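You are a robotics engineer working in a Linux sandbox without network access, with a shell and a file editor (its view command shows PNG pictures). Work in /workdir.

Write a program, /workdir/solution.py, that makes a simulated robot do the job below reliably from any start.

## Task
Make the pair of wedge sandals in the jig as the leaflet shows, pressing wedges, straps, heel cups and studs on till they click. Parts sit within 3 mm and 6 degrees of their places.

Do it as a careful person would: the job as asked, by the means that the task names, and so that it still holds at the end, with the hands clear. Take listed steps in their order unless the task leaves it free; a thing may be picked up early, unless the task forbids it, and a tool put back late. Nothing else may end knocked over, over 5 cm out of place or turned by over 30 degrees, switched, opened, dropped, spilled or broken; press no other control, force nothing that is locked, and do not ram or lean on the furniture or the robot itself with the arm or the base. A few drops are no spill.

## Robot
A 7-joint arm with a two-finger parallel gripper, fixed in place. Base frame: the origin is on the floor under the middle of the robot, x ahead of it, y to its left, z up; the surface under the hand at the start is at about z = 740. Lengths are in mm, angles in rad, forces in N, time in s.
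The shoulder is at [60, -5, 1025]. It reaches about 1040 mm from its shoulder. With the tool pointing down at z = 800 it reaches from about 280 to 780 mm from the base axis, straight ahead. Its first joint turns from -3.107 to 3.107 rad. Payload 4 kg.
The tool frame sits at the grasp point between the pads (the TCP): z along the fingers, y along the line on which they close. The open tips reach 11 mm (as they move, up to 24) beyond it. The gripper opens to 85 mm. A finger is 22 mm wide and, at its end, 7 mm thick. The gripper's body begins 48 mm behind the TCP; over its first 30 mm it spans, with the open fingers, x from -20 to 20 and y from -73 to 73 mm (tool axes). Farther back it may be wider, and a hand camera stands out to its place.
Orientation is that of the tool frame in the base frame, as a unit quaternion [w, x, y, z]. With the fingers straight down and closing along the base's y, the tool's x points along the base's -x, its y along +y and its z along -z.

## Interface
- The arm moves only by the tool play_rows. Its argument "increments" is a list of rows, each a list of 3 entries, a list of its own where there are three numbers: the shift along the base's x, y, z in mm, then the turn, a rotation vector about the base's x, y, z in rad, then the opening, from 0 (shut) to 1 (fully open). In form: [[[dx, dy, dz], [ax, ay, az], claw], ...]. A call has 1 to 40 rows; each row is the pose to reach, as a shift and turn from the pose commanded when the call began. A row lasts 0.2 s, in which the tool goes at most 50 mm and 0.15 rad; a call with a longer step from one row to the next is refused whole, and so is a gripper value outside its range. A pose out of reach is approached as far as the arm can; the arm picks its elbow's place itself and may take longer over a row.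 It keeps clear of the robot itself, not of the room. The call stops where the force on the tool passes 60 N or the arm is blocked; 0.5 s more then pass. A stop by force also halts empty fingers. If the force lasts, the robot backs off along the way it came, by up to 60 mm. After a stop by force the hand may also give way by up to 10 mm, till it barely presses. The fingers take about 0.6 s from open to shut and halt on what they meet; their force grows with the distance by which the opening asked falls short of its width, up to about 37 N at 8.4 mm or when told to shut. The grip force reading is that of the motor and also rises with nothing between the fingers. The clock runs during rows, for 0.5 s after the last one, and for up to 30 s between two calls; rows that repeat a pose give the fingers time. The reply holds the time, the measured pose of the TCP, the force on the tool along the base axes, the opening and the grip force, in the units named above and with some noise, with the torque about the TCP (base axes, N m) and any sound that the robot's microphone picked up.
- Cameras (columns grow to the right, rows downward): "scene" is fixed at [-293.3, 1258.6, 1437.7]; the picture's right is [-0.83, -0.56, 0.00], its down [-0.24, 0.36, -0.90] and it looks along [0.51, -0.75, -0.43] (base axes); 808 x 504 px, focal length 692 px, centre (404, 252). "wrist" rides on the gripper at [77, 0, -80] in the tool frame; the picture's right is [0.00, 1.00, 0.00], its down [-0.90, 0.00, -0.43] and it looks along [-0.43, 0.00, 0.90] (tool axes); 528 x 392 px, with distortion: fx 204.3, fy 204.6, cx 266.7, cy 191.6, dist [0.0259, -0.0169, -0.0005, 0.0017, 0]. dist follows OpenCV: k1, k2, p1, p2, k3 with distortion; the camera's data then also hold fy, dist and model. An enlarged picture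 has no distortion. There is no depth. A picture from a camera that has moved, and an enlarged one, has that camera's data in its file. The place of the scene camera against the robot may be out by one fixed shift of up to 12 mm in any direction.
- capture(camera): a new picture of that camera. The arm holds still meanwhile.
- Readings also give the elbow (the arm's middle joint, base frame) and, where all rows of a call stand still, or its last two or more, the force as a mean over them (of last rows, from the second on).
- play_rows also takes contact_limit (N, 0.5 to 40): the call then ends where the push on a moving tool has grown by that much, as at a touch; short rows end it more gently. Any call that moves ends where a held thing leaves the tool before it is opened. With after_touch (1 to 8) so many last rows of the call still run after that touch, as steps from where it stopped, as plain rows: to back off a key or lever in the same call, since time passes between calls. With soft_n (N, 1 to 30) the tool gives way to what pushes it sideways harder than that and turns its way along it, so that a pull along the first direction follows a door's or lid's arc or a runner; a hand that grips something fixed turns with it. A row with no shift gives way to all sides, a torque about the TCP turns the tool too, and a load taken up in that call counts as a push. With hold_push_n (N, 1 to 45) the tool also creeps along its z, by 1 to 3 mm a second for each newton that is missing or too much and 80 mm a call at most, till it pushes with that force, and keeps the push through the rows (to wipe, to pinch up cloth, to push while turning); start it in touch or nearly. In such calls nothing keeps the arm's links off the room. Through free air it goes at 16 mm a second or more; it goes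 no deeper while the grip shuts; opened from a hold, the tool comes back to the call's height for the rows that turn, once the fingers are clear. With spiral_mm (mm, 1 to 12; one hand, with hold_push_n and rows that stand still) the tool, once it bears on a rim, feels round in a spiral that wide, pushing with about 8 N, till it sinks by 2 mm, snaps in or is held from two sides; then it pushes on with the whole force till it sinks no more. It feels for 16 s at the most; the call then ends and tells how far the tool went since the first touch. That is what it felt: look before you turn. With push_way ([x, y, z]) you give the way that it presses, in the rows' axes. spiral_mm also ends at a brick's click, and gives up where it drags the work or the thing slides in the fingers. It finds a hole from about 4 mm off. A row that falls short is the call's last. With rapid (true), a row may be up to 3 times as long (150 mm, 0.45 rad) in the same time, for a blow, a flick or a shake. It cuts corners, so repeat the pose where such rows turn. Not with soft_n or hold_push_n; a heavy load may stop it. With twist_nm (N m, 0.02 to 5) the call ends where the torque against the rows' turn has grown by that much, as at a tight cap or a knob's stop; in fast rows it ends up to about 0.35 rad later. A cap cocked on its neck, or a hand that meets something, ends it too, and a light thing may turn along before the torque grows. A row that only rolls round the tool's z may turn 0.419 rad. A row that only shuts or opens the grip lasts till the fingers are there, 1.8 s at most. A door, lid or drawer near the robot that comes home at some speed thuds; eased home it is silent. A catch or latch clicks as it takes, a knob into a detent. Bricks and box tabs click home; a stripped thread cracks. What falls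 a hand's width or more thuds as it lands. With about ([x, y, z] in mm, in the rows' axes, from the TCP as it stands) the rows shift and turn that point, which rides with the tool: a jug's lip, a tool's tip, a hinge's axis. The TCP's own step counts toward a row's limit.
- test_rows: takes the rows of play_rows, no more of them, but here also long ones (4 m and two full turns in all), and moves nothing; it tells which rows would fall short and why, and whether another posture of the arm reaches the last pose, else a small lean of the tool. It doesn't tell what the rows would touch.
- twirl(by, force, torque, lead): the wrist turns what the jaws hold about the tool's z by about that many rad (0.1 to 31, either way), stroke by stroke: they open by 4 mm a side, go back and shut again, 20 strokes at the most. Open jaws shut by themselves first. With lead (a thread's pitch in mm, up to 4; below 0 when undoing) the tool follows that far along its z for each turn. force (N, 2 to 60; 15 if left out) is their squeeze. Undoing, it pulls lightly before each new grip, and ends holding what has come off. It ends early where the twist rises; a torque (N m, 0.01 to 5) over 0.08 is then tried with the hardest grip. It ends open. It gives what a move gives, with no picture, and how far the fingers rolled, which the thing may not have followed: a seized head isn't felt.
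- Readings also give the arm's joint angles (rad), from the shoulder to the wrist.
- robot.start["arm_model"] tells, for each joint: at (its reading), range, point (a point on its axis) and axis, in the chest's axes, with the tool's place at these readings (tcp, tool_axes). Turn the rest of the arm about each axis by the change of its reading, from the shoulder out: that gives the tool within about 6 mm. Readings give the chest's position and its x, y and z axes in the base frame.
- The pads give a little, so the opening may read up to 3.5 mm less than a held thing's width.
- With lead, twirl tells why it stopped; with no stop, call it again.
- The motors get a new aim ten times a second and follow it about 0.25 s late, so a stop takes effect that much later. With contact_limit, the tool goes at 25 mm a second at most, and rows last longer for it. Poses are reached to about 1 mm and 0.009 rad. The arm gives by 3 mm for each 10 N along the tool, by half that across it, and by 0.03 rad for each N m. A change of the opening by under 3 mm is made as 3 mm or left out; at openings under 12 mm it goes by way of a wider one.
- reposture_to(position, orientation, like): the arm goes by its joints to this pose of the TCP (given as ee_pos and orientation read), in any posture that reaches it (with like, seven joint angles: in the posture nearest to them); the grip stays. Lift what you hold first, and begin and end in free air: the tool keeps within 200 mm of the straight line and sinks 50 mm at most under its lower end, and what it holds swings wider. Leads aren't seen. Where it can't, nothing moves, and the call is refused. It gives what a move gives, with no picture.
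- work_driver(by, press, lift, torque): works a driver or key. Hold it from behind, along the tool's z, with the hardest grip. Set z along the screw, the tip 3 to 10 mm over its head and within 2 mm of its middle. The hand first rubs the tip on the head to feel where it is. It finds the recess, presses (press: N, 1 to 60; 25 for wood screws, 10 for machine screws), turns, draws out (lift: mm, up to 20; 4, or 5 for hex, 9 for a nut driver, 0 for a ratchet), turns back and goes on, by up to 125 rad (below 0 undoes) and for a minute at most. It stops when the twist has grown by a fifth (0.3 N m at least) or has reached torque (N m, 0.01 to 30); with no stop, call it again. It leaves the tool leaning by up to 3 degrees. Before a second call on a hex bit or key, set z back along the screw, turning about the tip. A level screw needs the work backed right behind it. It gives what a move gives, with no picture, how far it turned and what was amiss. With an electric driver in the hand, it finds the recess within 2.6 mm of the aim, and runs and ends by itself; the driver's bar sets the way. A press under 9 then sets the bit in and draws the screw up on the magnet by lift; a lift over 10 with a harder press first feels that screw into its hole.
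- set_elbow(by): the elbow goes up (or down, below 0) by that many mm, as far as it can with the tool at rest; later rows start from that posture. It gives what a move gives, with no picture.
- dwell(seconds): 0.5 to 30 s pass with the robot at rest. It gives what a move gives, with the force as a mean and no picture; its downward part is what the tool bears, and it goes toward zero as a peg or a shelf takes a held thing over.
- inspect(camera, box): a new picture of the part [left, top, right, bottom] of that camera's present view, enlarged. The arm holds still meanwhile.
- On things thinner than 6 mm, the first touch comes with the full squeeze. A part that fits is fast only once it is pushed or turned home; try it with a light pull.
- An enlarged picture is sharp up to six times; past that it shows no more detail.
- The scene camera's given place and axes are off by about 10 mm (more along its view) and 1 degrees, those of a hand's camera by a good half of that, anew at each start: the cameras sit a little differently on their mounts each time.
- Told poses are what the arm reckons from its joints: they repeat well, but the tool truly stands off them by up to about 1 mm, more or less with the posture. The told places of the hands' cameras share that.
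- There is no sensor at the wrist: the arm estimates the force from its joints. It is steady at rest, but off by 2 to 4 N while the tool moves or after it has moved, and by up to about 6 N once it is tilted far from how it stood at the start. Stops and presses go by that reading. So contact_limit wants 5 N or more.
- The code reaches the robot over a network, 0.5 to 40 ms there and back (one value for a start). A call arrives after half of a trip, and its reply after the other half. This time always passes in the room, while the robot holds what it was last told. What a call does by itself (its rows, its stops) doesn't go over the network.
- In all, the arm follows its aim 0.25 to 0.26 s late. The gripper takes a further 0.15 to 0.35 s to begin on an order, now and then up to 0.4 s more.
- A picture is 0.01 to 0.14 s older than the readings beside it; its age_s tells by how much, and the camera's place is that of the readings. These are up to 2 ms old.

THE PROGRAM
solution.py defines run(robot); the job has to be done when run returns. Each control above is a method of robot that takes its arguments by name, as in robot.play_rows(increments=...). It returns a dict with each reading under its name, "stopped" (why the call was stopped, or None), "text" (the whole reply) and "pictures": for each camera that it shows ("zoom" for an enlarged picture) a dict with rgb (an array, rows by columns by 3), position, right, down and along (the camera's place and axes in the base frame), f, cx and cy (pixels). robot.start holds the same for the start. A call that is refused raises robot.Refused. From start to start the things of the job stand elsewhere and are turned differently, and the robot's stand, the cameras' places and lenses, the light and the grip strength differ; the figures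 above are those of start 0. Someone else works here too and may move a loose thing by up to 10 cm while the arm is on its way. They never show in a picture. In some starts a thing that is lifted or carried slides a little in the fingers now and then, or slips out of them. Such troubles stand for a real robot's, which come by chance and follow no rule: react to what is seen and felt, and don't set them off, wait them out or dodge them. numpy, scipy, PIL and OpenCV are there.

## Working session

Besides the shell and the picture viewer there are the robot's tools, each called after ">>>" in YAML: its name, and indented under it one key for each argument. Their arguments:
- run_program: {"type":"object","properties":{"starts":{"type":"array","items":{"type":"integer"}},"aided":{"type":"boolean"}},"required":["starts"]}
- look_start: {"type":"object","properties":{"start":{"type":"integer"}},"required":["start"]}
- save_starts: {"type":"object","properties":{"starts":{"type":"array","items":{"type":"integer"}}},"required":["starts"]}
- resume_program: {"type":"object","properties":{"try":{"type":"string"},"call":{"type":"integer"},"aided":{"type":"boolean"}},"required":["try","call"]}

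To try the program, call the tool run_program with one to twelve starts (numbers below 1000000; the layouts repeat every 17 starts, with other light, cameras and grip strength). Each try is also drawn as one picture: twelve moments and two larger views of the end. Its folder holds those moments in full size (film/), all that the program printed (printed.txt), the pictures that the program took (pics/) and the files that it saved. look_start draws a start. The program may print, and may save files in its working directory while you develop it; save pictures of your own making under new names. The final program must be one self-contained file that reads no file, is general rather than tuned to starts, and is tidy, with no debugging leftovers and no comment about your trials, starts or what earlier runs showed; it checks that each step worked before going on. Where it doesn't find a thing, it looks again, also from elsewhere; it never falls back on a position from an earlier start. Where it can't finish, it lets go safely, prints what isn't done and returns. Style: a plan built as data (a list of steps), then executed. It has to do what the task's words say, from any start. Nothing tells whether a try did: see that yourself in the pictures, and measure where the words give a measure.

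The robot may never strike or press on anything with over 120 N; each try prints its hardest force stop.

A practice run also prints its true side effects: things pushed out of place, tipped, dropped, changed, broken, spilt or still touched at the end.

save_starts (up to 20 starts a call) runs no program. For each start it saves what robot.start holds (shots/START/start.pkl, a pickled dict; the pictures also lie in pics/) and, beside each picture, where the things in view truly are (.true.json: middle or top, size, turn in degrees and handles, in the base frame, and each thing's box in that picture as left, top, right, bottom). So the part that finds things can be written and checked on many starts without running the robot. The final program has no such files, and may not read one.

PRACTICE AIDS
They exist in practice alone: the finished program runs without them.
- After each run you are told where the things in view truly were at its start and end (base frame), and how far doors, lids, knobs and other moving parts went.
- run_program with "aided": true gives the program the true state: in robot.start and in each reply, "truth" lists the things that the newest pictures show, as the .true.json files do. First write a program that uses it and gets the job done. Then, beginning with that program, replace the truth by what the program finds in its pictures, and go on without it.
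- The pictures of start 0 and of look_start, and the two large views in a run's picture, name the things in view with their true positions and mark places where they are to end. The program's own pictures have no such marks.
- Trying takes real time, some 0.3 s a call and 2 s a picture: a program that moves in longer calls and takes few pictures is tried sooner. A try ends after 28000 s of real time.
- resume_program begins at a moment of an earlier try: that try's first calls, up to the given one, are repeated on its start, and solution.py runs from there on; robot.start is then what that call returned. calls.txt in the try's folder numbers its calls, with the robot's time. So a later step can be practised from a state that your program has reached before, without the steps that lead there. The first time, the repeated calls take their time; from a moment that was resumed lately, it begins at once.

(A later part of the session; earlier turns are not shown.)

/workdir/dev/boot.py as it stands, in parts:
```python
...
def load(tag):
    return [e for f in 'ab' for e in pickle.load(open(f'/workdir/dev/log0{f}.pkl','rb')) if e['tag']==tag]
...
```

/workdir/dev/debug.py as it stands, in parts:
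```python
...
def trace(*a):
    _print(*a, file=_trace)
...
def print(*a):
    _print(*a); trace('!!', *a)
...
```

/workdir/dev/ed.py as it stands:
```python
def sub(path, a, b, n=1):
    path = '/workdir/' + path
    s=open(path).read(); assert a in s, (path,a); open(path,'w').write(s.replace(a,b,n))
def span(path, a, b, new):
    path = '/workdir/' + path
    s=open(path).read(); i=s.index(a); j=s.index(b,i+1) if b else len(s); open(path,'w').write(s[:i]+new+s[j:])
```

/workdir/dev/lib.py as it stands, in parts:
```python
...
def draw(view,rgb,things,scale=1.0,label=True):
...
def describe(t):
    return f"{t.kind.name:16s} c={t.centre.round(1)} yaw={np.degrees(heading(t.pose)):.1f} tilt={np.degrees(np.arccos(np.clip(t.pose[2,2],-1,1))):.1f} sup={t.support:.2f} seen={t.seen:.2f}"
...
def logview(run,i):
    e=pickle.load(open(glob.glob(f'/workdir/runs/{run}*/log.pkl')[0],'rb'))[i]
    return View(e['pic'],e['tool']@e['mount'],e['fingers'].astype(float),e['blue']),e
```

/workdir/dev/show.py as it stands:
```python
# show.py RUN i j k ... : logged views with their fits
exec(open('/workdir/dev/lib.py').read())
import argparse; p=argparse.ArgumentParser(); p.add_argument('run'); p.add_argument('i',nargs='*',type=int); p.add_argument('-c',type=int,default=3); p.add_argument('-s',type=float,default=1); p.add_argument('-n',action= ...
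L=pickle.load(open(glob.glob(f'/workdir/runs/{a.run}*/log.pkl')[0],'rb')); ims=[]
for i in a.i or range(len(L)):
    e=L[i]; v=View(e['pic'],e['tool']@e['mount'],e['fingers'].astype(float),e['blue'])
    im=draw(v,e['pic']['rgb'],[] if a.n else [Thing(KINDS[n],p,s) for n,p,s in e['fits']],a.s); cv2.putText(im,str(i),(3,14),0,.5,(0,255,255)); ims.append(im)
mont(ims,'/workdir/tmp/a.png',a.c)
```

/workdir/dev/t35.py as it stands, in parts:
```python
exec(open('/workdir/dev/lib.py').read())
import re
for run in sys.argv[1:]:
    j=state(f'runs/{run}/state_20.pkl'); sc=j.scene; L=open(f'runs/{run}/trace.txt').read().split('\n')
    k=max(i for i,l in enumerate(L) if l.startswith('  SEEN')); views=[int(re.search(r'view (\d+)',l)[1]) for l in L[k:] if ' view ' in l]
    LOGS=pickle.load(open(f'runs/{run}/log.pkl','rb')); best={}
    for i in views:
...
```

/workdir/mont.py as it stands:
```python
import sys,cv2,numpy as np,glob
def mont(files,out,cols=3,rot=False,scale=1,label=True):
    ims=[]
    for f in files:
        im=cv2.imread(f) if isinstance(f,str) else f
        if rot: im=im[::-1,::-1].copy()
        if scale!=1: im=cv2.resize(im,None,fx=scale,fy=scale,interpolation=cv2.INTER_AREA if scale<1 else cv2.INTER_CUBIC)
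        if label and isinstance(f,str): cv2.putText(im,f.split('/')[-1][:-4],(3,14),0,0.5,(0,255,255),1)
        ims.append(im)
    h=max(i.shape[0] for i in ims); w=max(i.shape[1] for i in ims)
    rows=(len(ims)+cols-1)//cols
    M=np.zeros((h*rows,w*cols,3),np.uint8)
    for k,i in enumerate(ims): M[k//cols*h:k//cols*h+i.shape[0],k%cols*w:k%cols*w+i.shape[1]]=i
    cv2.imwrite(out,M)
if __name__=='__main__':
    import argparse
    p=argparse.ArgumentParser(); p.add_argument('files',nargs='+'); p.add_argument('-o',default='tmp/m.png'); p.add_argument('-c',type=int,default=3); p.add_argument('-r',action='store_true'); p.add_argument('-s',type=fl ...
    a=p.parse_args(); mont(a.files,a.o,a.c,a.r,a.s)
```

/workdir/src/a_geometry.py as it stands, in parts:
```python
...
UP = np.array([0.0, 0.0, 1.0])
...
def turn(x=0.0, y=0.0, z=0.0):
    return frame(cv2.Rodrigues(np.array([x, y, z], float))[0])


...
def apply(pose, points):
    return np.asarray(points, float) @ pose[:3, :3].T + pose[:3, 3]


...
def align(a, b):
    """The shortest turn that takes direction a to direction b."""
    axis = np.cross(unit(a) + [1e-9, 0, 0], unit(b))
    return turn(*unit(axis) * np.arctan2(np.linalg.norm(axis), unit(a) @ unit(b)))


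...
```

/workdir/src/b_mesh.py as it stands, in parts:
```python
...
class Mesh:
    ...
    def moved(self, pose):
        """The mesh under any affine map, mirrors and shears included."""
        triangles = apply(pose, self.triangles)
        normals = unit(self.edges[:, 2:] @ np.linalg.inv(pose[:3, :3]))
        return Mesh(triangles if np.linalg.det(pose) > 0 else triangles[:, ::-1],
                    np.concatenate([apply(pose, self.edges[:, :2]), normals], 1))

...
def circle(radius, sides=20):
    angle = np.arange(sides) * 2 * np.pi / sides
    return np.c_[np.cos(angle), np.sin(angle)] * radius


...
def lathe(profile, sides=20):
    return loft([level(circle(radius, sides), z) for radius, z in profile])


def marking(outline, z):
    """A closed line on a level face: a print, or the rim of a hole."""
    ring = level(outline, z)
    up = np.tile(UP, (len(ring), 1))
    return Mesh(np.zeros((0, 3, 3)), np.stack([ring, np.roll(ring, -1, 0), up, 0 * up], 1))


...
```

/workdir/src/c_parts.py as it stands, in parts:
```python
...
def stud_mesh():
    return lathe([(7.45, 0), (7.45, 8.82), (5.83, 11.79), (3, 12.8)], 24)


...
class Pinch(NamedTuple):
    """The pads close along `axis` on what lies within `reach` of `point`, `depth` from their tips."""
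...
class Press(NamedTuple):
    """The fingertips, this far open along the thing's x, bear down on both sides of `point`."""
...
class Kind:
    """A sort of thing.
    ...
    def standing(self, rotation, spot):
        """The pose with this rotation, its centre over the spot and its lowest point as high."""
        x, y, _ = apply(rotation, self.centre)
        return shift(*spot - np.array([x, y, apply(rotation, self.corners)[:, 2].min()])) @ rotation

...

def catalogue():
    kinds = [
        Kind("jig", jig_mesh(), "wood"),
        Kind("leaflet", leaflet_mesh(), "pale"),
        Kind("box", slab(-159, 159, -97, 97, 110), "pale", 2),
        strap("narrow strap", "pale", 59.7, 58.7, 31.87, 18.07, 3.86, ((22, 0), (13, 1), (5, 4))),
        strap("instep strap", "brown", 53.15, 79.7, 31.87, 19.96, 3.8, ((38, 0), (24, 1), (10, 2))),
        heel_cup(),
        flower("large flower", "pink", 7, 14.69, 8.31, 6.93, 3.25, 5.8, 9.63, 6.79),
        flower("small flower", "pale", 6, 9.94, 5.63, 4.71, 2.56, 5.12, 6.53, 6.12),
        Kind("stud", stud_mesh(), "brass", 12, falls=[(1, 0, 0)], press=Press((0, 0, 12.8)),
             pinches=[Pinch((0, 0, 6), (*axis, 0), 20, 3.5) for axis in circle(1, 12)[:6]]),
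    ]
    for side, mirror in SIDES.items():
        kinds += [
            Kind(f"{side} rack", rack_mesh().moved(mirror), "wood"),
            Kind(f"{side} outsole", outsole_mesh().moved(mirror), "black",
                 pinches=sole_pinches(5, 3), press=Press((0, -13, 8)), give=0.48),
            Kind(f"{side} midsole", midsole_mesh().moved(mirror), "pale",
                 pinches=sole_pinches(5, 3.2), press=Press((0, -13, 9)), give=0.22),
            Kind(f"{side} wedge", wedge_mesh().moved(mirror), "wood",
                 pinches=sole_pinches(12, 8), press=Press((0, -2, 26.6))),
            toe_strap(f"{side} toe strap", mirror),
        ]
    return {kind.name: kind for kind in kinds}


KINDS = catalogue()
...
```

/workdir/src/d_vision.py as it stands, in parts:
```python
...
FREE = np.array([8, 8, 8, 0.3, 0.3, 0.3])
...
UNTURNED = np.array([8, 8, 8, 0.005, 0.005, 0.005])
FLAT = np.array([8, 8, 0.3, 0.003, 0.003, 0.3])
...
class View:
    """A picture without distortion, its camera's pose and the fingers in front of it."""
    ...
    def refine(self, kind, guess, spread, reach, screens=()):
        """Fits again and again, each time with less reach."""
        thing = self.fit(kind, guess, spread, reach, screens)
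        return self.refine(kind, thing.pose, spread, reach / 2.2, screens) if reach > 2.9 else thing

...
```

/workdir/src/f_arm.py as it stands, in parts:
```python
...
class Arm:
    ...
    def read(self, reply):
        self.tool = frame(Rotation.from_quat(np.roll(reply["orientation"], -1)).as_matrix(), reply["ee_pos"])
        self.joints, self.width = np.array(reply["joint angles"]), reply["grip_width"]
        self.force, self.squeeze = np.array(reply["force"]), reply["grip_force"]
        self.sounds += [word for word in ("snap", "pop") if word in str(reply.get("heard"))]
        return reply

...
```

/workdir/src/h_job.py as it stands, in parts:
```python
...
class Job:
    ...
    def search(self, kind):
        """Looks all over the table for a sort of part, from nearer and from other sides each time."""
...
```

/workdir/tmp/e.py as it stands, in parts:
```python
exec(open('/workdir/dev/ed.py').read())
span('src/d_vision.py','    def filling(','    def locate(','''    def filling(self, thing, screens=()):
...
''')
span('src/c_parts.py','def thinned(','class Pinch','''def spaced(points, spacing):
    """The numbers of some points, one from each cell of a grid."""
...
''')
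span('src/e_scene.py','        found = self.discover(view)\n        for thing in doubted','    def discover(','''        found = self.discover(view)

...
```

View /workdir/tmp/a.png

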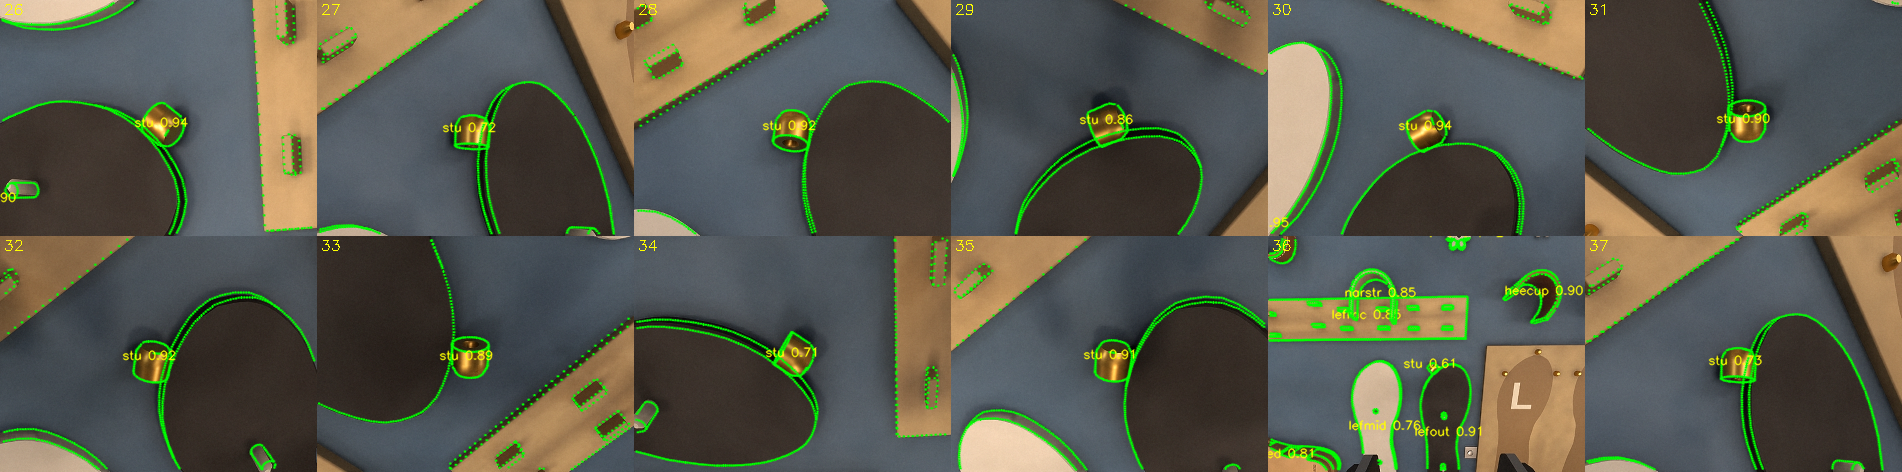

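```bash
cd /workdir && cat > tv.sh <<'E'
#!/bin/bash
# tv.sh RUN FROM_REGEX N [keep-regex]: events with view numbers
awk -v pat="$2" '$0~pat{f=1} f' /workdir/runs/$1/trace.txt | grep -E "view [0-9]|^!!|^STEP|PICK|REST|SEEN|HUNT|load sup|TOUCH|^      [-+~] .*(${4:-.})|FINAL|AIM" | sed -E 's/ +#[0-9]+ view ([0-9]+) f=[0-9]+/v\1/; s/ seen=[0-9.]+//; s/([0-9]{3})\.[0-9]+/\1/g; s/ +/ /g; s/ goal=.*//' | awk '/^v[0-9]/{printf "%s ", $0; next} {print}' | head -${3:-60} | cut -c1-140
E
chmod +x tv.sh; ./tv.sh 041_start1 "STEP 0" 62 stud
```

```text
STEP 0 0 stud call=31 t=84 cpu=36
v16  PICK stud c=[707 94.6 746] yaw=0.6 tilt=0.0 sup=0.70 w=14.9 lean=0
v17 !! 0 stud: INJECTED: the held thing left the tool
v18  SEEN [0. 0. 0.] [0. 0. 0.] mis=0.0 sup=0.00
v19  + stud c=[512. 167. 758.] yaw=144 tilt=90.0 sup=0.43
v20 v21  PICK stud c=[462. -38.1 746] yaw=15.3 tilt=0.0 sup=0.85 w=14.9 lean=13
v22 !! 0 stud: the grip missed
v23  + stud c=[438 -55.8 747] yaw=179 tilt=90.0 sup=0.39
 ~ 3.5 stud c=[512. 164 758. ] yaw=163 tilt=90.0 sup=0.64
v24  + stud c=[439. -58. 746] yaw=1.0 tilt=0.0 sup=0.91
 - stud c=[438 -55.8 747] yaw=179 tilt=90.0 sup=0.37
v25  + stud c=[442 -63.5 757] yaw=-73.9 tilt=89.6 sup=0.38
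v26  - stud c=[512. 164 758. ] yaw=163 tilt=90.0 sup=0.32
v27  HUNT stud 14s ['stud c=[511 167 757. ] yaw=-0.1 tilt=0.0 sup=0.60']
 + stud c=[511 167 757. ] yaw=-0.1 tilt=0.0 sup=0.60
 - stud c=[442 -63.5 757] yaw=-73.9 tilt=89.6 sup=0.00
v28 v29  PICK stud c=[512 166 756] yaw=-0.9 tilt=0.0 sup=0.81 w=14.9 lean=0
v30 v31  load sup=0.71 moved [-0.31 -0.11 0.89] [-0. -0. 0.]
v32  load sup=0.67 moved [ 0.01 -0.03 0.03] [ 0. -0. 0.]
 AIMED
v33  SEEN [ 0.51 0.3 -0.31] [-0. -0. 0.] mis=0.7 sup=0.80
v34 FINAL
STEP 1 1 stud call=95 t=231 cpu=72
v35  PICK stud c=[439 -58.2 746] yaw=-4.0 tilt=0.0 sup=0.87 w=14.9 lean=13
v36 !! 1 stud: INJECTED: the held thing left the tool
v37  SEEN [0. 0. 0.] [0. 0. 0.] mis=0.0 sup=0.00
v38  + stud c=[402 7.6 758. ] yaw=116 tilt=90.0 sup=0.43
v39 v40  ~ 5.0 stud c=[404 3.4 757] yaw=-61.8 tilt=90.0 sup=0.59
 PICK stud c=[404 3.4 757] yaw=-61.8 tilt=90.0 sup=0.59 w=14.9 lean=38
v41 v42 !! 1 stud: the stud is not seen in the hand
!! 1 stud: INJECTED: the held thing left the tool
v43  + stud c=[ 550 -404 746] yaw=9.7 tilt=0.0 sup=0.68
v44  ~ 3.5 stud c=[ 548 -402 746] yaw=10.5 tilt=0.0 sup=0.64
v45  PICK stud c=[ 550 -401 746] yaw=8.0 tilt=0.0 sup=0.63 w=14.9 lean=0
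v46 !! 1 stud: the part has moved
v47 v48  PICK stud c=[ 548 -403 746] yaw=13.3 tilt=0.0 sup=0.69 w=14.9 lean=0
v49 !! 1 stud: the part has moved
v50 v51  PICK stud c=[ 548 -402 746] yaw=12.6 tilt=0.0 sup=0.65 w=14.9 lean=0
v52 !! 1 stud: the part has moved
v53 v54  PICK stud c=[ 548 -404 746] yaw=12.9 tilt=0.0 sup=0.63 w=14.9 lean=0
v55 !! 1 stud: the part has moved
v56 v57  PICK stud c=[ 549 -405 746] yaw=15.5 tilt=0.0 sup=0.62 w=14.9 lean=0
v58 !! 1 stud: the part has moved
!! FAILED the 1 stud would not go on
STEP 2 2 small flower call=164 t=348 cpu=93
v59  PICK small flower c=[730 171 743] yaw=38.0 tilt=0.0 sup=0.81 w=27.8 lean=0
v60 !! 2 small flower: INJECTED: the held thing left the tool
v61  SEEN [0. 0. 0.] [0. 0. 0.] mis=0.0 sup=0.00
v62  HUNT small flower 26s ['small flower c=[486 156 812] yaw=90.4 tilt=82.4 sup=0.76']
v63 v64  HUNT small flower 24s ['small flower c=[466. 255 779. ] yaw=-108 tilt=78.1 sup=0.63']
v65 v66  PICK small flower c=[698 482 743] yaw=6.1 tilt=0.0 sup=0.73 w=26.8 lean=26
v67 !! 2 small flower: INJECTED: the held thing left the tool
v68 v69 v70  PICK small flower c=[540. 486 743] yaw=16.1 tilt=0.0 sup=0.84 w=27.8 lean=0
v71 v72  load sup=0.78 moved [-0.08 -0.53 0.22] [ 0.1 0. -0.1]
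v73  load sup=0.84 moved [ 0.06 0.03 -0.04] [-0.1 0.1 0. ]
 AIMED
v74  SEEN [ 0.67 0.5 -0.39] [ 0.23 0.08 -0.15] mis=0.9 sup=0.88
v75 FINAL
STEP 3 3 small flower call=219 t=494 cpu=165
v76  PICK small flower c=[466. 255 779. ] yaw=-108 tilt=78.1 sup=0.63 w=30.9 lean=33
v77 !! 3 small flower: the part has moved
v78 v79 v80 v81  PICK small flower c=[552 240 748] yaw=40.2 tilt=20.5 sup=0.79 w=30.9 lean=33
```

```bash
cd /workdir && ./tv.sh 041_start0 "STEP 0" 70 stud
```

```text
STEP 0 0 stud call=31 t=83 cpu=35
v16  PICK stud c=[690 305 746] yaw=-7.4 tilt=0.0 sup=0.82 w=14.9 lean=0
v17 !! 0 stud: INJECTED: the held thing left the tool
v18  SEEN [0. 0. 0.] [0. 0. 0.] mis=0.0 sup=0.00
v19  + stud c=[564 181 747] yaw=108 tilt=90.0 sup=0.52
v20  + stud c=[563 179 746] yaw=5.6 tilt=0.0 sup=0.63
 - stud c=[564 181 747] yaw=108 tilt=90.0 sup=0.36
v21  PICK stud c=[ 715 -202 746] yaw=-5.4 tilt=0.0 sup=0.74 w=14.9 lean=0
v22 v23  load sup=0.85 moved [-0.13 0.35 0.34] [0. 0. 0.]
v24  load sup=0.87 moved [-0. -0.01 -0.01] [0. 0. 0.]
 AIMED
v25  SEEN [-0.15 0.79 -0.27] [-0.04 0.02 0. ] mis=0.9 sup=0.85
v26 FINAL
STEP 1 1 stud call=68 t=145 cpu=43
v27  + stud c=[565 181 751] yaw=6.2 tilt=1.6 sup=0.85
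 - stud c=[563 179 746] yaw=5.6 tilt=0.0 sup=0.13
v28  ~ 5.5 stud c=[564 181 746] yaw=4.1 tilt=0.0 sup=0.58
v29  ~ 6.0 stud c=[565 181 752] yaw=2.3 tilt=1.6 sup=0.80
v30  ~ 6.6 stud c=[564 185 753. ] yaw=-1.3 tilt=18.1 sup=0.56
 PICK stud c=[564 185 753. ] yaw=-1.3 tilt=18.1 sup=0.56 w=14.9 lean=13
v31 !! 1 stud: the part has moved
v32  ~ 10.3 stud c=[563 181 746] yaw=0.9 tilt=0.0 sup=0.92
v33 v34  + stud c=[562. 182 746] yaw=10.0 tilt=0.0 sup=0.57
 - stud c=[565 179 746] yaw=3.7 tilt=0.0 sup=0.15
v35  ~ 4.7 stud c=[565 183 746] yaw=4.5 tilt=0.0 sup=0.54
v36  ~ 3.3 stud c=[564 180 746] yaw=6.0 tilt=0.0 sup=0.75
v37  + stud c=[563 184. 746] yaw=4.8 tilt=0.0 sup=0.62
 - stud c=[564 180 746] yaw=6.0 tilt=0.0 sup=0.18
v38  ~ 3.9 stud c=[564 180 746] yaw=6.4 tilt=0.0 sup=0.71
v39  + stud c=[562. 182 746] yaw=8.1 tilt=0.0 sup=0.56
 - stud c=[564 180 746] yaw=6.4 tilt=0.0 sup=0.23
v40  ~ 5.2 stud c=[566 180 746] yaw=8.8 tilt=0.0 sup=0.62
v41  ~ 4.3 stud c=[563 179 746] yaw=12.5 tilt=0.0 sup=0.61
v42  + stud c=[563 184 746] yaw=-5.0 tilt=0.0 sup=0.58
 - stud c=[563 179 746] yaw=12.5 tilt=0.0 sup=0.20
!! 1 stud: the stud can't be taken
v43 v44  ~ 6.5 stud c=[564 182 752] yaw=-6.1 tilt=1.7 sup=0.71
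v45  ~ 6.4 stud c=[565 182 746] yaw=-0.9 tilt=0.0 sup=0.69
v46  ~ 5.9 stud c=[564. 182 752] yaw=-1.7 tilt=0.6 sup=0.86
v47  ~ 5.9 stud c=[565 182 746] yaw=0.8 tilt=0.0 sup=0.61
v48  ~ 3.1 stud c=[562 181 746] yaw=0.9 tilt=0.0 sup=0.59
v49  + stud c=[564 181 747] yaw=-150 tilt=90.0 sup=0.66
 - stud c=[562 181 746] yaw=0.9 tilt=0.0 sup=0.40
v50  + stud c=[562 182 746] yaw=7.0 tilt=0.0 sup=0.64
 - stud c=[564 181 747] yaw=-150 tilt=90.0 sup=0.25
v51  ~ 3.5 stud c=[564 180 746] yaw=5.7 tilt=0.0 sup=0.55
v52  + stud c=[564 181 746. ] yaw=22.2 tilt=74.7 sup=0.65
 - stud c=[562 182. 746] yaw=8.9 tilt=0.0 sup=0.56
v53  + stud c=[567 182 746] yaw=6.1 tilt=0.0 sup=0.75
 - stud c=[564 181 746. ] yaw=22.2 tilt=74.7 sup=0.37
!! 1 stud: the stud can't be taken
v54  ~ 4.8 stud c=[563 183 746] yaw=10.7 tilt=0.0 sup=0.87
v55  + stud c=[564 181 746. ] yaw=127 tilt=76.8 sup=0.64
 - stud c=[565 179 746] yaw=12.2 tilt=0.0 sup=0.52
v56  - stud c=[564 181 746. ] yaw=127 tilt=76.8 sup=0.00
v57  + stud c=[564 181 747] yaw=-50.1 tilt=90.0 sup=0.65
v58  + stud c=[566 179 746] yaw=0.8 tilt=0.0 sup=0.54
 - stud c=[564 181 747] yaw=-50.1 tilt=90.0 sup=0.44
v59  ~ 3.5 stud c=[566 183 746] yaw=-0.3 tilt=0.0 sup=0.64
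v60  + stud c=[565 181 752. ] yaw=7.3 tilt=1.5 sup=0.84
 - stud c=[566 183 746] yaw=-0.3 tilt=0.0 sup=0.27
v61  ~ 5.6 stud c=[565. 181 746] yaw=9.9 tilt=0.0 sup=0.59
v62  ~ 6.3 stud c=[564 182 752] yaw=5.4 tilt=1.4 sup=0.78
v63  ~ 7.3 stud c=[566 186. 755] yaw=9.4 tilt=17.7 sup=0.60
 PICK stud c=[566 186. 755] yaw=9.4 tilt=17.7 sup=0.60 w=14.9 lean=26
v64 !! 1 stud: the part has moved
v65  ~ 5.4 stud c=[565 182 754] yaw=5.0 tilt=20.4 sup=0.83
v66  ~ 10.8 stud c=[562 181 746] yaw=1.4 tilt=0.0 sup=0.61
v67  ~ 5.4 stud c=[564 181 751. ] yaw=4.1 tilt=1.9 sup=0.87
v68  + stud c=[564 181 752] yaw=-2.7 tilt=1.9 sup=0.98
```

```bash
cd /workdir && python3 dev/show.py 041_start0 27 29 31 46 -c 4 -s 0.75; cp tmp/a.png tmp/b.png;  python3 dev/show.py 041_start1 22 23 24 25 30 34 41 42 44 45 46 49 -c 4 -s 0.75; python3 mont.py tmp/b.png tmp/a.png -o tmp/c.png -c 1
```

```text
(no output)
```

View /workdir/tmp/a.png

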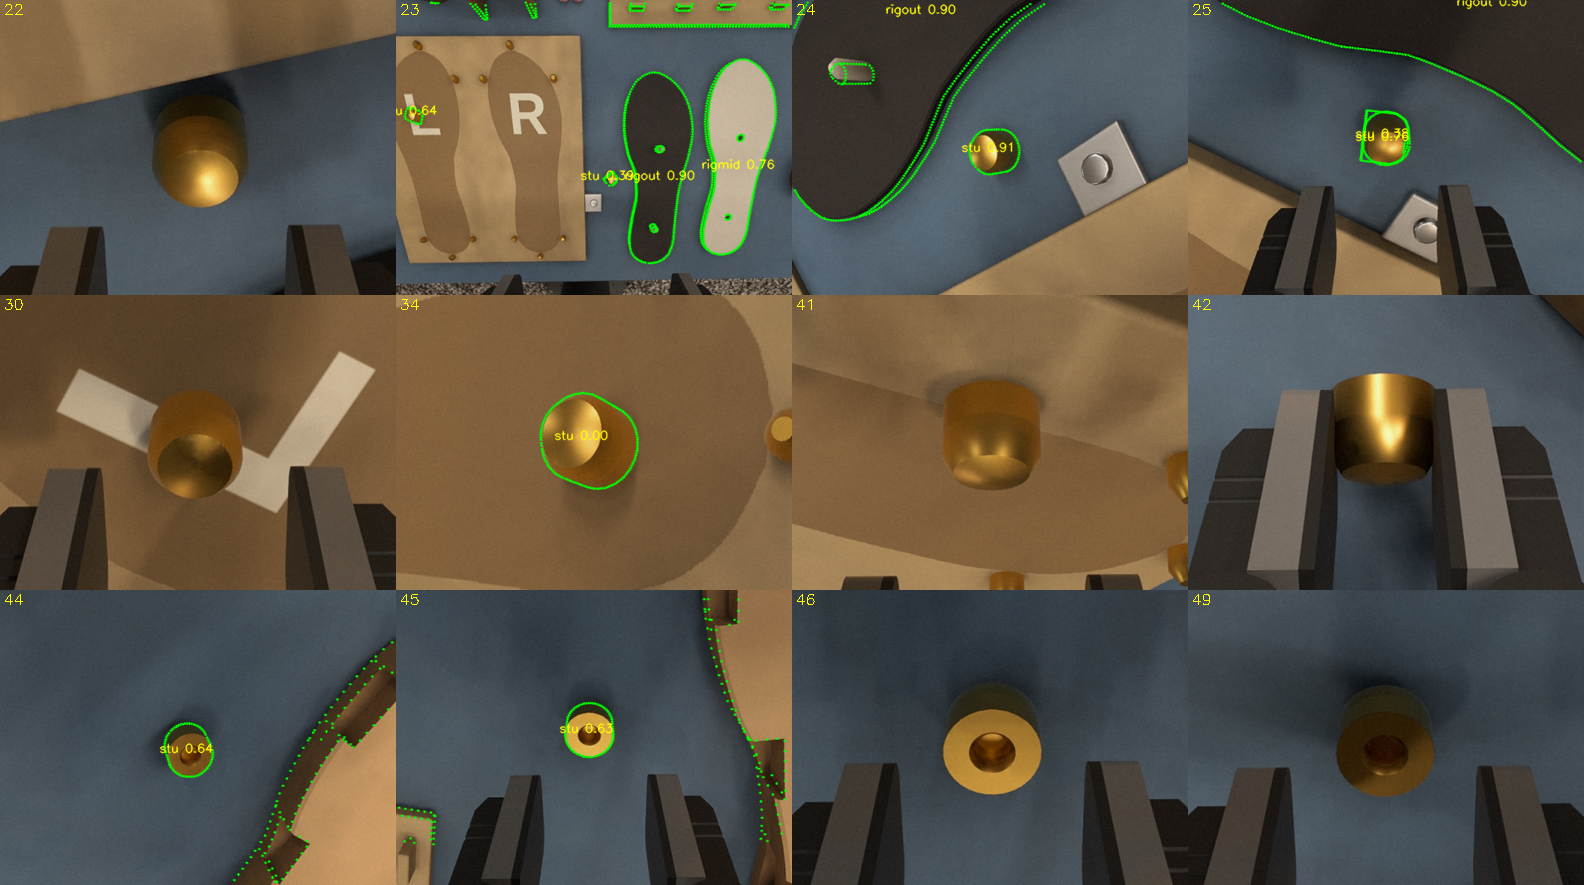

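View /workdir/tmp/b.png

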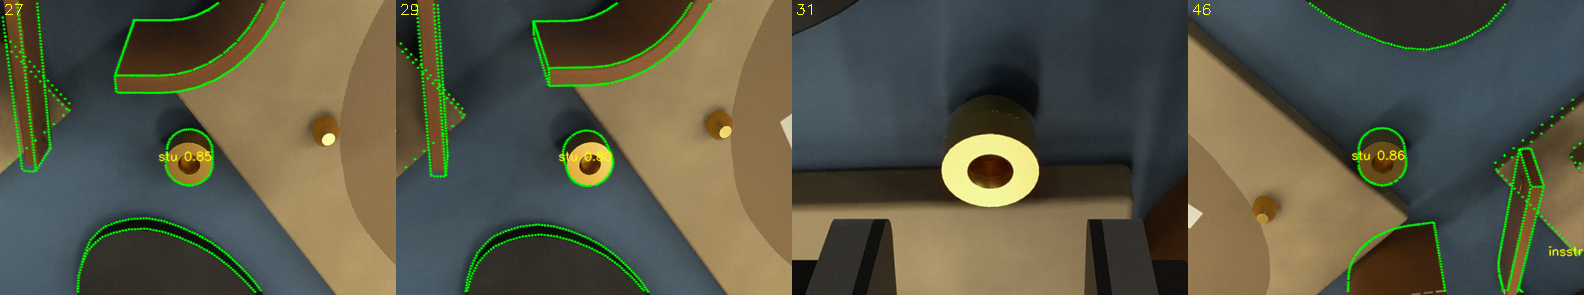

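```bash
cd /workdir && ./tv.sh 041_start0 "STEP 2" 34 flower; echo; ./tv.sh 041_start0 "STEP 5" 60 flower | tail -38; echo; ./tv.sh 041_start3 "STEP 3" 30 flower
```

```text
STEP 2 2 small flower call=235 t=534 cpu=135
v98  PICK small flower c=[708 84.6 743. ] yaw=-2.6 tilt=0.0 sup=0.84 w=27.8 lean=0
v99 !! 2 small flower: INJECTED: the held thing left the tool
v100  + small flower c=[606 -90.9 743. ] yaw=40.8 tilt=0.0 sup=0.70
v101 v102  PICK small flower c=[719 225 743. ] yaw=54.3 tilt=0.0 sup=0.85 w=27.8 lean=0
v103 v104  load sup=0.78 moved [0.4 0.14 0.08] [-0. 0.1 0.1]
 REST [478 440 739] [-0. 0. 60.] price=60.2
v105  PICK small flower c=[477 440 743. ] yaw=59.9 tilt=0.0 sup=0.84 w=27.8 lean=0
v106 v107  load sup=0.76 moved [0.02 0.16 0.1 ] [0. 0. 0.2]
 REST [478 440 739] [-0. 0. 60.] price=60.2
v108  PICK small flower c=[478 440 743. ] yaw=60.1 tilt=0.0 sup=0.85 w=27.8 lean=0
v109 v110  load sup=0.78 moved [-0.13 0.38 0.11] [-0. 0.2 0.3]
 REST [478 440 739] [-0. 0. 60.] price=60.2
v111  PICK small flower c=[478 440 743. ] yaw=59.8 tilt=0.0 sup=0.85 w=27.8 lean=0
v112 v113  load sup=0.79 moved [ 0.26 -0.28 0.36] [ 0. -0.1 0.3]
 REST [478 440 739] [-0. 0. 60.] price=60.2
v114  PICK small flower c=[478 439 743. ] yaw=59.9 tilt=0.0 sup=0.85 w=27.8 lean=0
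v115 v116  load sup=0.78 moved [0.34 0.35 0.08] [-0. 0.2 0.2]
 REST [478 440 739] [-0. 0. 60.] price=60.2
v117  PICK small flower c=[478 440 743. ] yaw=59.7 tilt=0.0 sup=0.86 w=27.8 lean=0
v118 v119  load sup=0.78 moved [-0.12 -0.36 0.17] [ 0.1 -0. 0.4]
 REST [478 440 739] [-0. 0. 60.] price=60.2
v120  PICK small flower c=[478 440 743. ] yaw=59.7 tilt=0.0 sup=0.86 w=27.8 lean=0
v121 v122  load sup=0.79 moved [-0.26 -0.64 -0.09] [-0. 0.1 0.6]
 REST [478 440 739] [-0. 0. 60.] price=60.2
!! 2 small flower: the part does not go in
v123 v124  PICK small flower c=[478 440 743. ] yaw=59.8 tilt=0.0 sup=0.86 w=27.8 lean=0
v125 !! 2 small flower: INJECTED: the held thing left the tool
v126  + small flower c=[478 495 743. ] yaw=50.6 tilt=0.0 sup=0.70
v127 v128  PICK small flower c=[478 495 743. ] yaw=50.5 tilt=0.0 sup=0.86 w=27.8 lean=0
v129 v130  load sup=0.78 moved [ 0.02 -0.17 0.21] [-0. -0. 0.1]
 REST [478 440 739] [-0. 0. 60.] price=60.2
v131  PICK small flower c=[478 440 743] yaw=59.7 tilt=0.0 sup=0.84 w=27.8 lean=0
v132 v133  load sup=0.78 moved [ 0.07 -0.22 0.12] [-0.1 0.2 0.6]

v306  load sup=0.70 moved [ 0.04 -0. -0.07] [-0.1 0.1 -0. ]
 AIMED
v307  load sup=0.71 moved [-0.05 0. 0.09] [ 0. -0.1 0.1]
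v308  load sup=0.70 moved [ 0.04 -0.01 -0.06] [0. 0. 0.]
 AIMED
!! 5 large flower: the part does not go in
!! 5 large flower: INJECTED: the held thing left the tool
v309  SEEN [-3.31 -1.8 -0.71] [-0.1 0.02 -9.66] mis=3.8 sup=0.87
v310  SEEN [-3.44 -1.78 -0.71] [-0.19 0.01 -9.64] mis=3.9 sup=0.86
v311  SEEN [-3.28 -1.25 -0.18] [ 0.17 -0.01 -9.57] mis=3.5 sup=0.84
v312  SEEN [-3.17 -1.46 -0.25] [ 0.25 -0.13 -9.52] mis=3.5 sup=0.81
!! 5 large flower: the part is not home
v313  SEEN [-3.05 -1.75 -0.52] [ 0.16 0.06 -9.68] mis=3.6 sup=0.85
v314  SEEN [-3.06 -1.86 -0.57] [ 0.02 -0.07 -9.68] mis=3.6 sup=0.86
v315  SEEN [-3.2 -2.23 -0.24] [ 0.06 0.05 -9.65] mis=3.9 sup=0.83
v316  SEEN [-3.11 -2.36 -0.4 ] [ 0.02 0.05 -9.82] mis=3.9 sup=0.83
!! 5 large flower: the part is not home
v317  SEEN [-3.23 -2.3 -0.44] [-0.23 -0.09 -9.76] mis=4.0 sup=0.87
v318  SEEN [-3.26 -2.39 -0.59] [-0.05 0.01 -9.78] mis=4.1 sup=0.87
v319  SEEN [-3.13 -1.76 -0.4 ] [ 0.2 0.01 -9.71] mis=3.6 sup=0.83
v320  SEEN [-3.02 -1.86 -0.39] [ 0.14 -0.01 -9.72] mis=3.6 sup=0.82
!! 5 large flower: the part is not home
v321  SEEN [-3.04 -2.46 -0.44] [ 0.34 0.13 -9.77] mis=3.9 sup=0.85
v322  SEEN [-3.06 -2.52 -0.45] [-0.03 0.07 -9.83] mis=4.0 sup=0.87
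v323  SEEN [-2.89 -2.3 -0.42] [ 0.12 0.01 -9.94] mis=3.7 sup=0.84
v324  SEEN [-2.98 -2.41 -0.39] [ 0.09 0.06 -9.85] mis=3.9 sup=0.83
!! 5 large flower: the part is not home
v325  SEEN [-3.14 -3.62 -0.97] [ 0.11 0.03 -9.83] mis=4.9 sup=0.88
v326  SEEN [-3.12 -3.85 -0.85] [ 0.06 0.07 -9.84] mis=5.0 sup=0.86
v327  SEEN [-3.02 -3.19 -0.58] [ 0.08 0.05 -9.88] mis=4.4 sup=0.84
v328  SEEN [-3.01 -3.32 -0.32] [ 0.07 0.02 -9.87] mis=4.5 sup=0.84
!! 5 large flower: the part is not home
v329  SEEN [-3.11 -3.74 -0.53] [ 0.08 0.07 -9.79] mis=4.9 sup=0.86
v330  SEEN [-3.18 -3.82 -0.55] [ 0.05 -0.04 -9.79] mis=5.0 sup=0.86
v331  SEEN [-3.01 -3.33 -0.49] [ 0.11 0.08 -9.79] mis=4.5 sup=0.84
v332  SEEN [-3.01 -3.55 -0.51] [ 0.11 0.12 -9.93] mis=4.7 sup=0.84
!! 5 large flower: the part is not home
!! FAILED the 5 large flower would not go on

STEP 3 3 small flower call=210 t=642 cpu=370
v88  PICK small flower c=[739 237 742] yaw=30.7 tilt=0.0 sup=0.81 w=27.8 lean=13
v89 !! 3 small flower: INJECTED: the held thing left the tool
v90  SEEN [0. 0. 0.] [0. 0. 0.] mis=0.0 sup=0.00
v91  HUNT small flower 24s ['small flower c=[501 191 815] yaw=24.0 tilt=66.9 sup=0.76']
 + small flower c=[501 191 815] yaw=24.0 tilt=66.9 sup=0.76
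v92  - small flower c=[501 191 815] yaw=24.0 tilt=66.9 sup=0.00
v93  HUNT small flower 21s []
v94  HUNT small flower 25s ['small flower c=[492 178 811] yaw=167 tilt=56.6 sup=0.79']
 + small flower c=[492 178 811] yaw=167 tilt=56.6 sup=0.79
v95  - small flower c=[492 178 811] yaw=167 tilt=56.6 sup=0.00
v96  HUNT small flower 20s []
v97  HUNT small flower 20s []
 + large flower c=[710 70.5 742] yaw=25.3 tilt=0.0 sup=0.71
 - large flower c=[708 71.2 742] yaw=24.8 tilt=0.0 sup=0.66
v98  HUNT small flower 22s []
v99  HUNT small flower 10s []
v100  HUNT small flower 12s ['small flower c=[ 656 -240 809] yaw=11.3 tilt=76.4 sup=0.73']
 + small flower c=[ 656 -240 809] yaw=11.3 tilt=76.4 sup=0.73
v101  - small flower c=[ 656 -240 809] yaw=11.3 tilt=76.4 sup=0.00
v102  HUNT small flower 22s ['small flower c=[841 10.4 808] yaw=-13.8 tilt=74.4 sup=0.61']
 + small flower c=[841 10.4 808] yaw=-13.8 tilt=74.4 sup=0.61
v103 v104  - small flower c=[841 10.4 808] yaw=-13.8 tilt=74.4 sup=0.00
v105  HUNT small flower 21s []
v106  HUNT small flower 24s ['small flower c=[ 645 -152. 754] yaw=-89.7 tilt=89.9 sup=0.62']
 + small flower c=[ 645 -152. 754] yaw=-89.7 tilt=89.9 sup=0.62
v107  - small flower c=[ 645 -152. 754] yaw=-89.7 tilt=89.9 sup=0.00
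v108  HUNT small flower 11s []
v109  HUNT small flower 23s []
v110  HUNT small flower 16s []
```

```bash
cd /workdir && python3 - <<'E'
exec(open('/workdir/dev/lib.py').read())
import re
ims=[]
for s in range(4):
    run=f'041_start{s}'; L=open(f'runs/{run}/trace.txt').read().split('\n'); G=pickle.load(open(f'runs/{run}/log.pkl','rb'))
    seen=set()
    for i,l in enumerate(L):
        if l.startswith('STEP'): cur=l.split()[1]
        if l.startswith('!!') and 'INJ' in l: drop=l
        m=re.match(r'  PICK (\w+ flower) +c=\[(.*?)\]',l)
        if m:
            key=(m[1],*np.round(np.array(m[2].split(),float)[:2]/15))
            if key in seen: continue
            seen.add(key); v=next(int(re.search(r'view (\d+)',x)[1]) for x in L[i:] if ' view ' in x)
            im=cv2.resize(G[v]['pic']['rgb'][30:380,80:450,::-1],None,fx=.5,fy=.5,interpolation=cv2.INTER_AREA); cv2.putText(im,f'{s}:{v}',(3,14),0,.5,(0,255,255)); ims.append(im)
mont(ims,'tmp/a.png',9); print(len(ims))
E
```

```text
37
```

View /workdir/tmp/a.png

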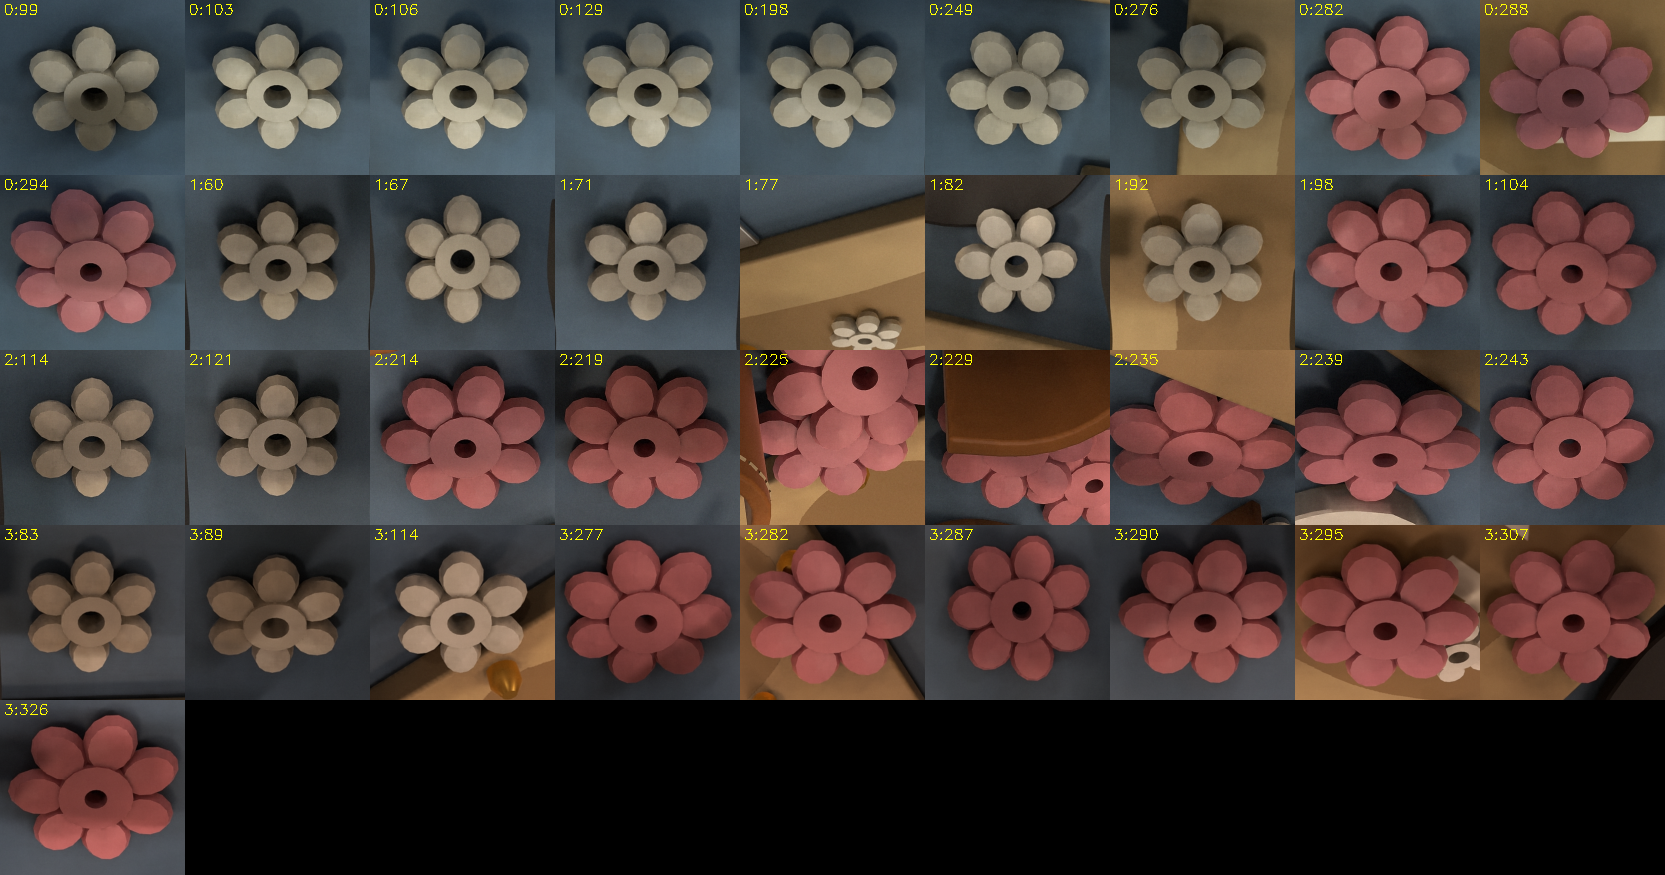

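```bash
cd /workdir && cat > dev/t37.py <<'E'
exec(open('/workdir/dev/lib.py').read())
def mesh(rt,zt,zs,ap,hole,R=7.45):
    return lathe([(R,0),(R,zs),(rt,zt),(3,zt+ap)],24)+marking(circle(rt+.02,24),zt+.02)+marking(circle(hole,24),0).moved(turn(x=np.pi))
def kind(p):
    k=copy(KINDS['stud']); k.mesh=mesh(*p); return k
K=KINDS['stud']; cases=[]
for run,i,c,down in [('041_start1',22,(462,-38,740),-UP),('041_start1',30,(512,166,750),-UP),('041_start1',34,None,-UP),('041_start1',41,(404,3.4,750),(1,0,0)),('041_start1',46,(550,-401,740),UP),('041_start1',49,(548,-403,740),UP),('041_start0',31,(563,181,740),UP),('037_start10',166,(785.4,-171.8,740),-UP),('041_start2',30,(507.5,200,740),(1,0,0)),('041_start2',33,(507.5,200,740),(1,0,0))]:
    v,e=logview(run,i)
    if c is None: c=e['fits'][-1][1][:3,3]
    k=kind((5.83,11.79,8.82,1,3.3)); best=None
    for yaw in (np.arange(12)*np.pi/6 if down[0] else [0]):
        for dx,dy in ((0,0),(3,0),(-3,0),(0,3),(0,-3)):
            t=v.refine(k,k.standing(turn(z=yaw)@align(down,-UP),np.array(c)+[dx,dy,0]),FLAT*[1,1,6,1,1,1],4)
            if best is None or t.support>best.support: best=t
    cases.append((v,e,best.pose)); print(run,i,describe(best))
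def score(p): 
    k=kind(p); return np.array([v.refine(k,pose,FLAT*[1,1,6,1,1,1],1).support for v,e,pose in cases])
p=np.array([5.83,11.79,8.82,1,3.3]); b=score(p).mean()
for st in (.4,.2,.1):
    for rep in range(2):
        for j in range(5):
            for sg in (1,-1):
                q=p.copy(); q[j]+=sg*st
                if q[3]<0.05: continue
                s=score(q).mean()
                if s>b: p,b=q,s
    print(p,b)
print(score(p)); k=kind(p)
mont([draw(v,e['pic']['rgb'],[v.refine(k,pose,FLAT*[1,1,6,1,1,1],1)],label=False)[40:340,130:400] for v,e,pose in cases],'tmp/a.png',5)
E
python3 dev/t37.py
```

```text
041_start1 22 stud             c=[462.  -38.6 746.2] yaw=0.5 tilt=0.0 sup=0.88 seen=1.00
041_start1 30 stud             c=[512.4 167.5 755.7] yaw=2.8 tilt=0.0 sup=0.91 seen=1.00
041_start1 34 stud             c=[373.8 162.3 756. ] yaw=2.4 tilt=0.1 sup=0.88 seen=1.00
041_start1 41 stud             c=[408.4  -3.6 762.9] yaw=-155.7 tilt=90.0 sup=0.50 seen=1.00
041_start1 46 stud             c=[ 550.6 -403.9  747.4] yaw=174.5 tilt=180.0 sup=0.75 seen=1.00
041_start1 49 stud             c=[ 550.9 -402.8  747.4] yaw=176.5 tilt=180.0 sup=0.72 seen=1.00
041_start0 31 stud             c=[564.9 182.7 747.2] yaw=178.9 tilt=179.9 sup=0.78 seen=1.00
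037_start10 166 stud             c=[ 785.3 -171.8  746.4] yaw=0.4 tilt=0.0 sup=0.95 seen=1.00
041_start2 30 stud             c=[507.4 200.1 747.4] yaw=149.6 tilt=90.0 sup=0.91 seen=1.00
041_start2 33 stud             c=[508.  199.7 747.3] yaw=138.5 tilt=90.0 sup=0.83 seen=1.00
[ 5.83 11.79  8.82  1.    3.7 ] 0.8238938173257759
[ 5.83 11.79  8.82  1.    3.5 ] 0.8424023105984366
[ 5.73 11.79  8.82  1.    3.5 ] 0.8441155269927496
[0.86 0.92 0.87 0.6  0.83 0.78 0.86 0.97 0.89 0.84]
```

View /workdir/tmp/a.png

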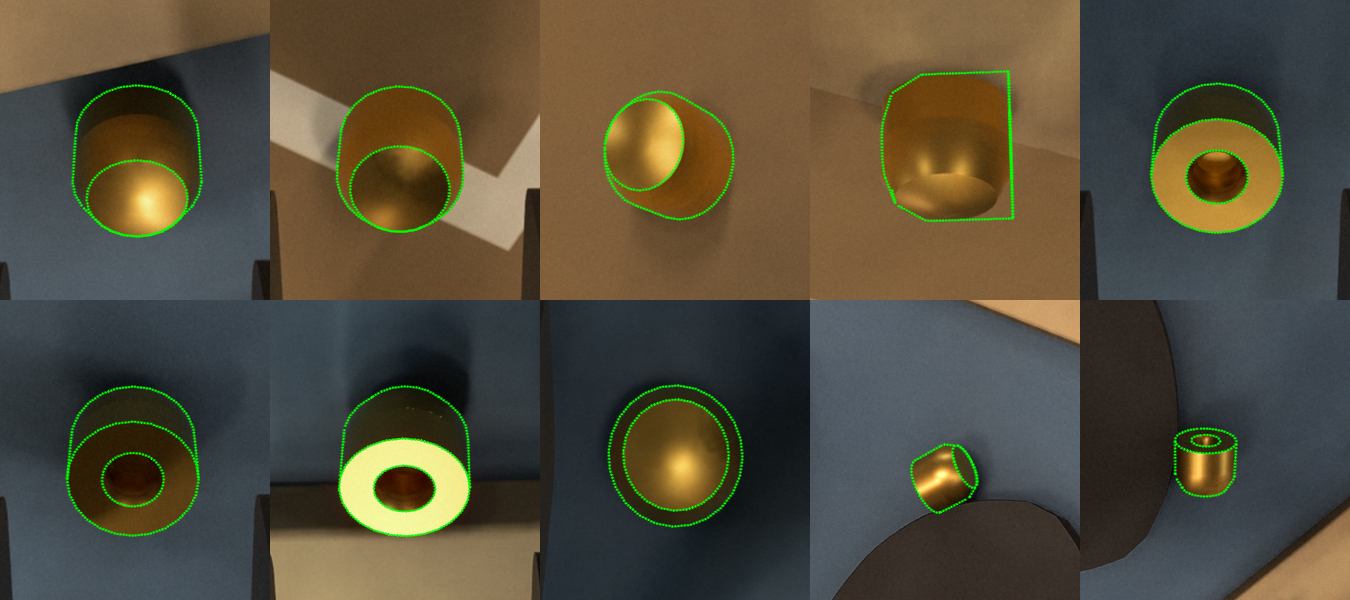

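```bash
cd /workdir && python3 - <<'E'
exec(open('dev/ed.py').read())
P='src/c_parts.py'; S='src/e_scene.py'
sub(P,"""    return lathe([(7.45, 0), (7.45, 8.82), (5.83, 11.79), (3, 12.8)], 24)""","""    body = lathe([(7.45, 0), (7.45, 8.82), (5.75, 11.79), (3, 12.8)], 24)
    return body + marking(circle(5.77, 24), 11.81) + marking(circle(3.5), 0).moved(turn(x=np.pi))""")
sub(P,"""        Kind("stud", stud_mesh(), "brass", 12, falls=[(1, 0, 0)], press=Press((0, 0, 12.8)),
             pinches=[Pinch((0, 0, 6), (*axis, 0), 20, 3.5) for axis in circle(1, 12)[:6]]),
""","""        stud(),
""")
sub(P,"def catalogue():",'''def stud():
    across = [Pinch((0, 0, 6), (*axis, 0), 20, 3.5) for axis in circle(1, 12)[:6]]
    lengthwise = [Pinch((0, 0, 6), UP, 20, 3.5, 4, False)]
    return Kind("stud", stud_mesh(), "brass", 12, falls=[(1, 0, 0), UP],
                pinches=across + lengthwise, press=Press((0, 0, 12.8)))


def catalogue():''')
E
cat > dev/t38.py <<'E'
exec(open('/workdir/dev/lib.py').read())
import re
K=KINDS['stud']; R=[]
for run in sorted(glob.glob('runs/03[4-7]_*')):
    L=open(f'{run}/trace.txt').read().split('\n')
    if not any(l.startswith('STEP 18') for l in L): continue
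    k=[i for i,l in enumerate(L) if l.startswith('STEP 18')][0]; G=pickle.load(open(f'{run}/log.pkl','rb'))
    for i in range(k,len(L)-1):
        m=re.search(r' view (\d+)',L[i])
        if m and (L[i+1].startswith('      load') or L[i+1].startswith('  SEEN')):
            e=G[int(m[1])]; v=View(e['pic'],e['tool']@e['mount'],e['fingers'].astype(float),e['blue']); n,p,s=e['fits'][0]
            if n!='stud': continue
            a=v.refine(K,p,UNTURNED,4); b=v.refine(K,p,FREE,4)
            R.append((L[i+1].startswith('  SEEN'),s,a.support,b.support,np.linalg.norm(a.centre-apply(p,K.centre)),np.linalg.norm(b.centre-apply(p,K.centre)),np.degrees(np.arccos(np.clip(b.pose[:3,2]@p[:3,2],-1,1)))))
R=np.array(R)
for f in (0,1):
    r=R[R[:,0]==f]; print(len(r)); print(np.percentile(r[:,1:],[0,5,50,95,100],axis=0))
E
python3 dev/t38.py
```

```text
67
[[0.62 0.52 0.58 0.05 0.05 0.08]
 [0.66 0.62 0.63 0.23 0.13 0.13]
 [0.73 0.74 0.74 0.36 0.35 0.37]
 [0.83 0.85 0.85 1.67 1.22 3.12]
 [0.86 0.87 0.87 8.05 5.66 4.93]]
45
[[0.85 0.82 0.82 0.03 0.02 0.05]
 [0.87 0.83 0.83 0.04 0.04 0.11]
 [0.93 0.9  0.9  0.21 0.21 0.32]
 [0.96 0.94 0.94 0.5  0.55 0.47]
 [0.97 0.95 0.95 0.58 0.67 0.49]]
```

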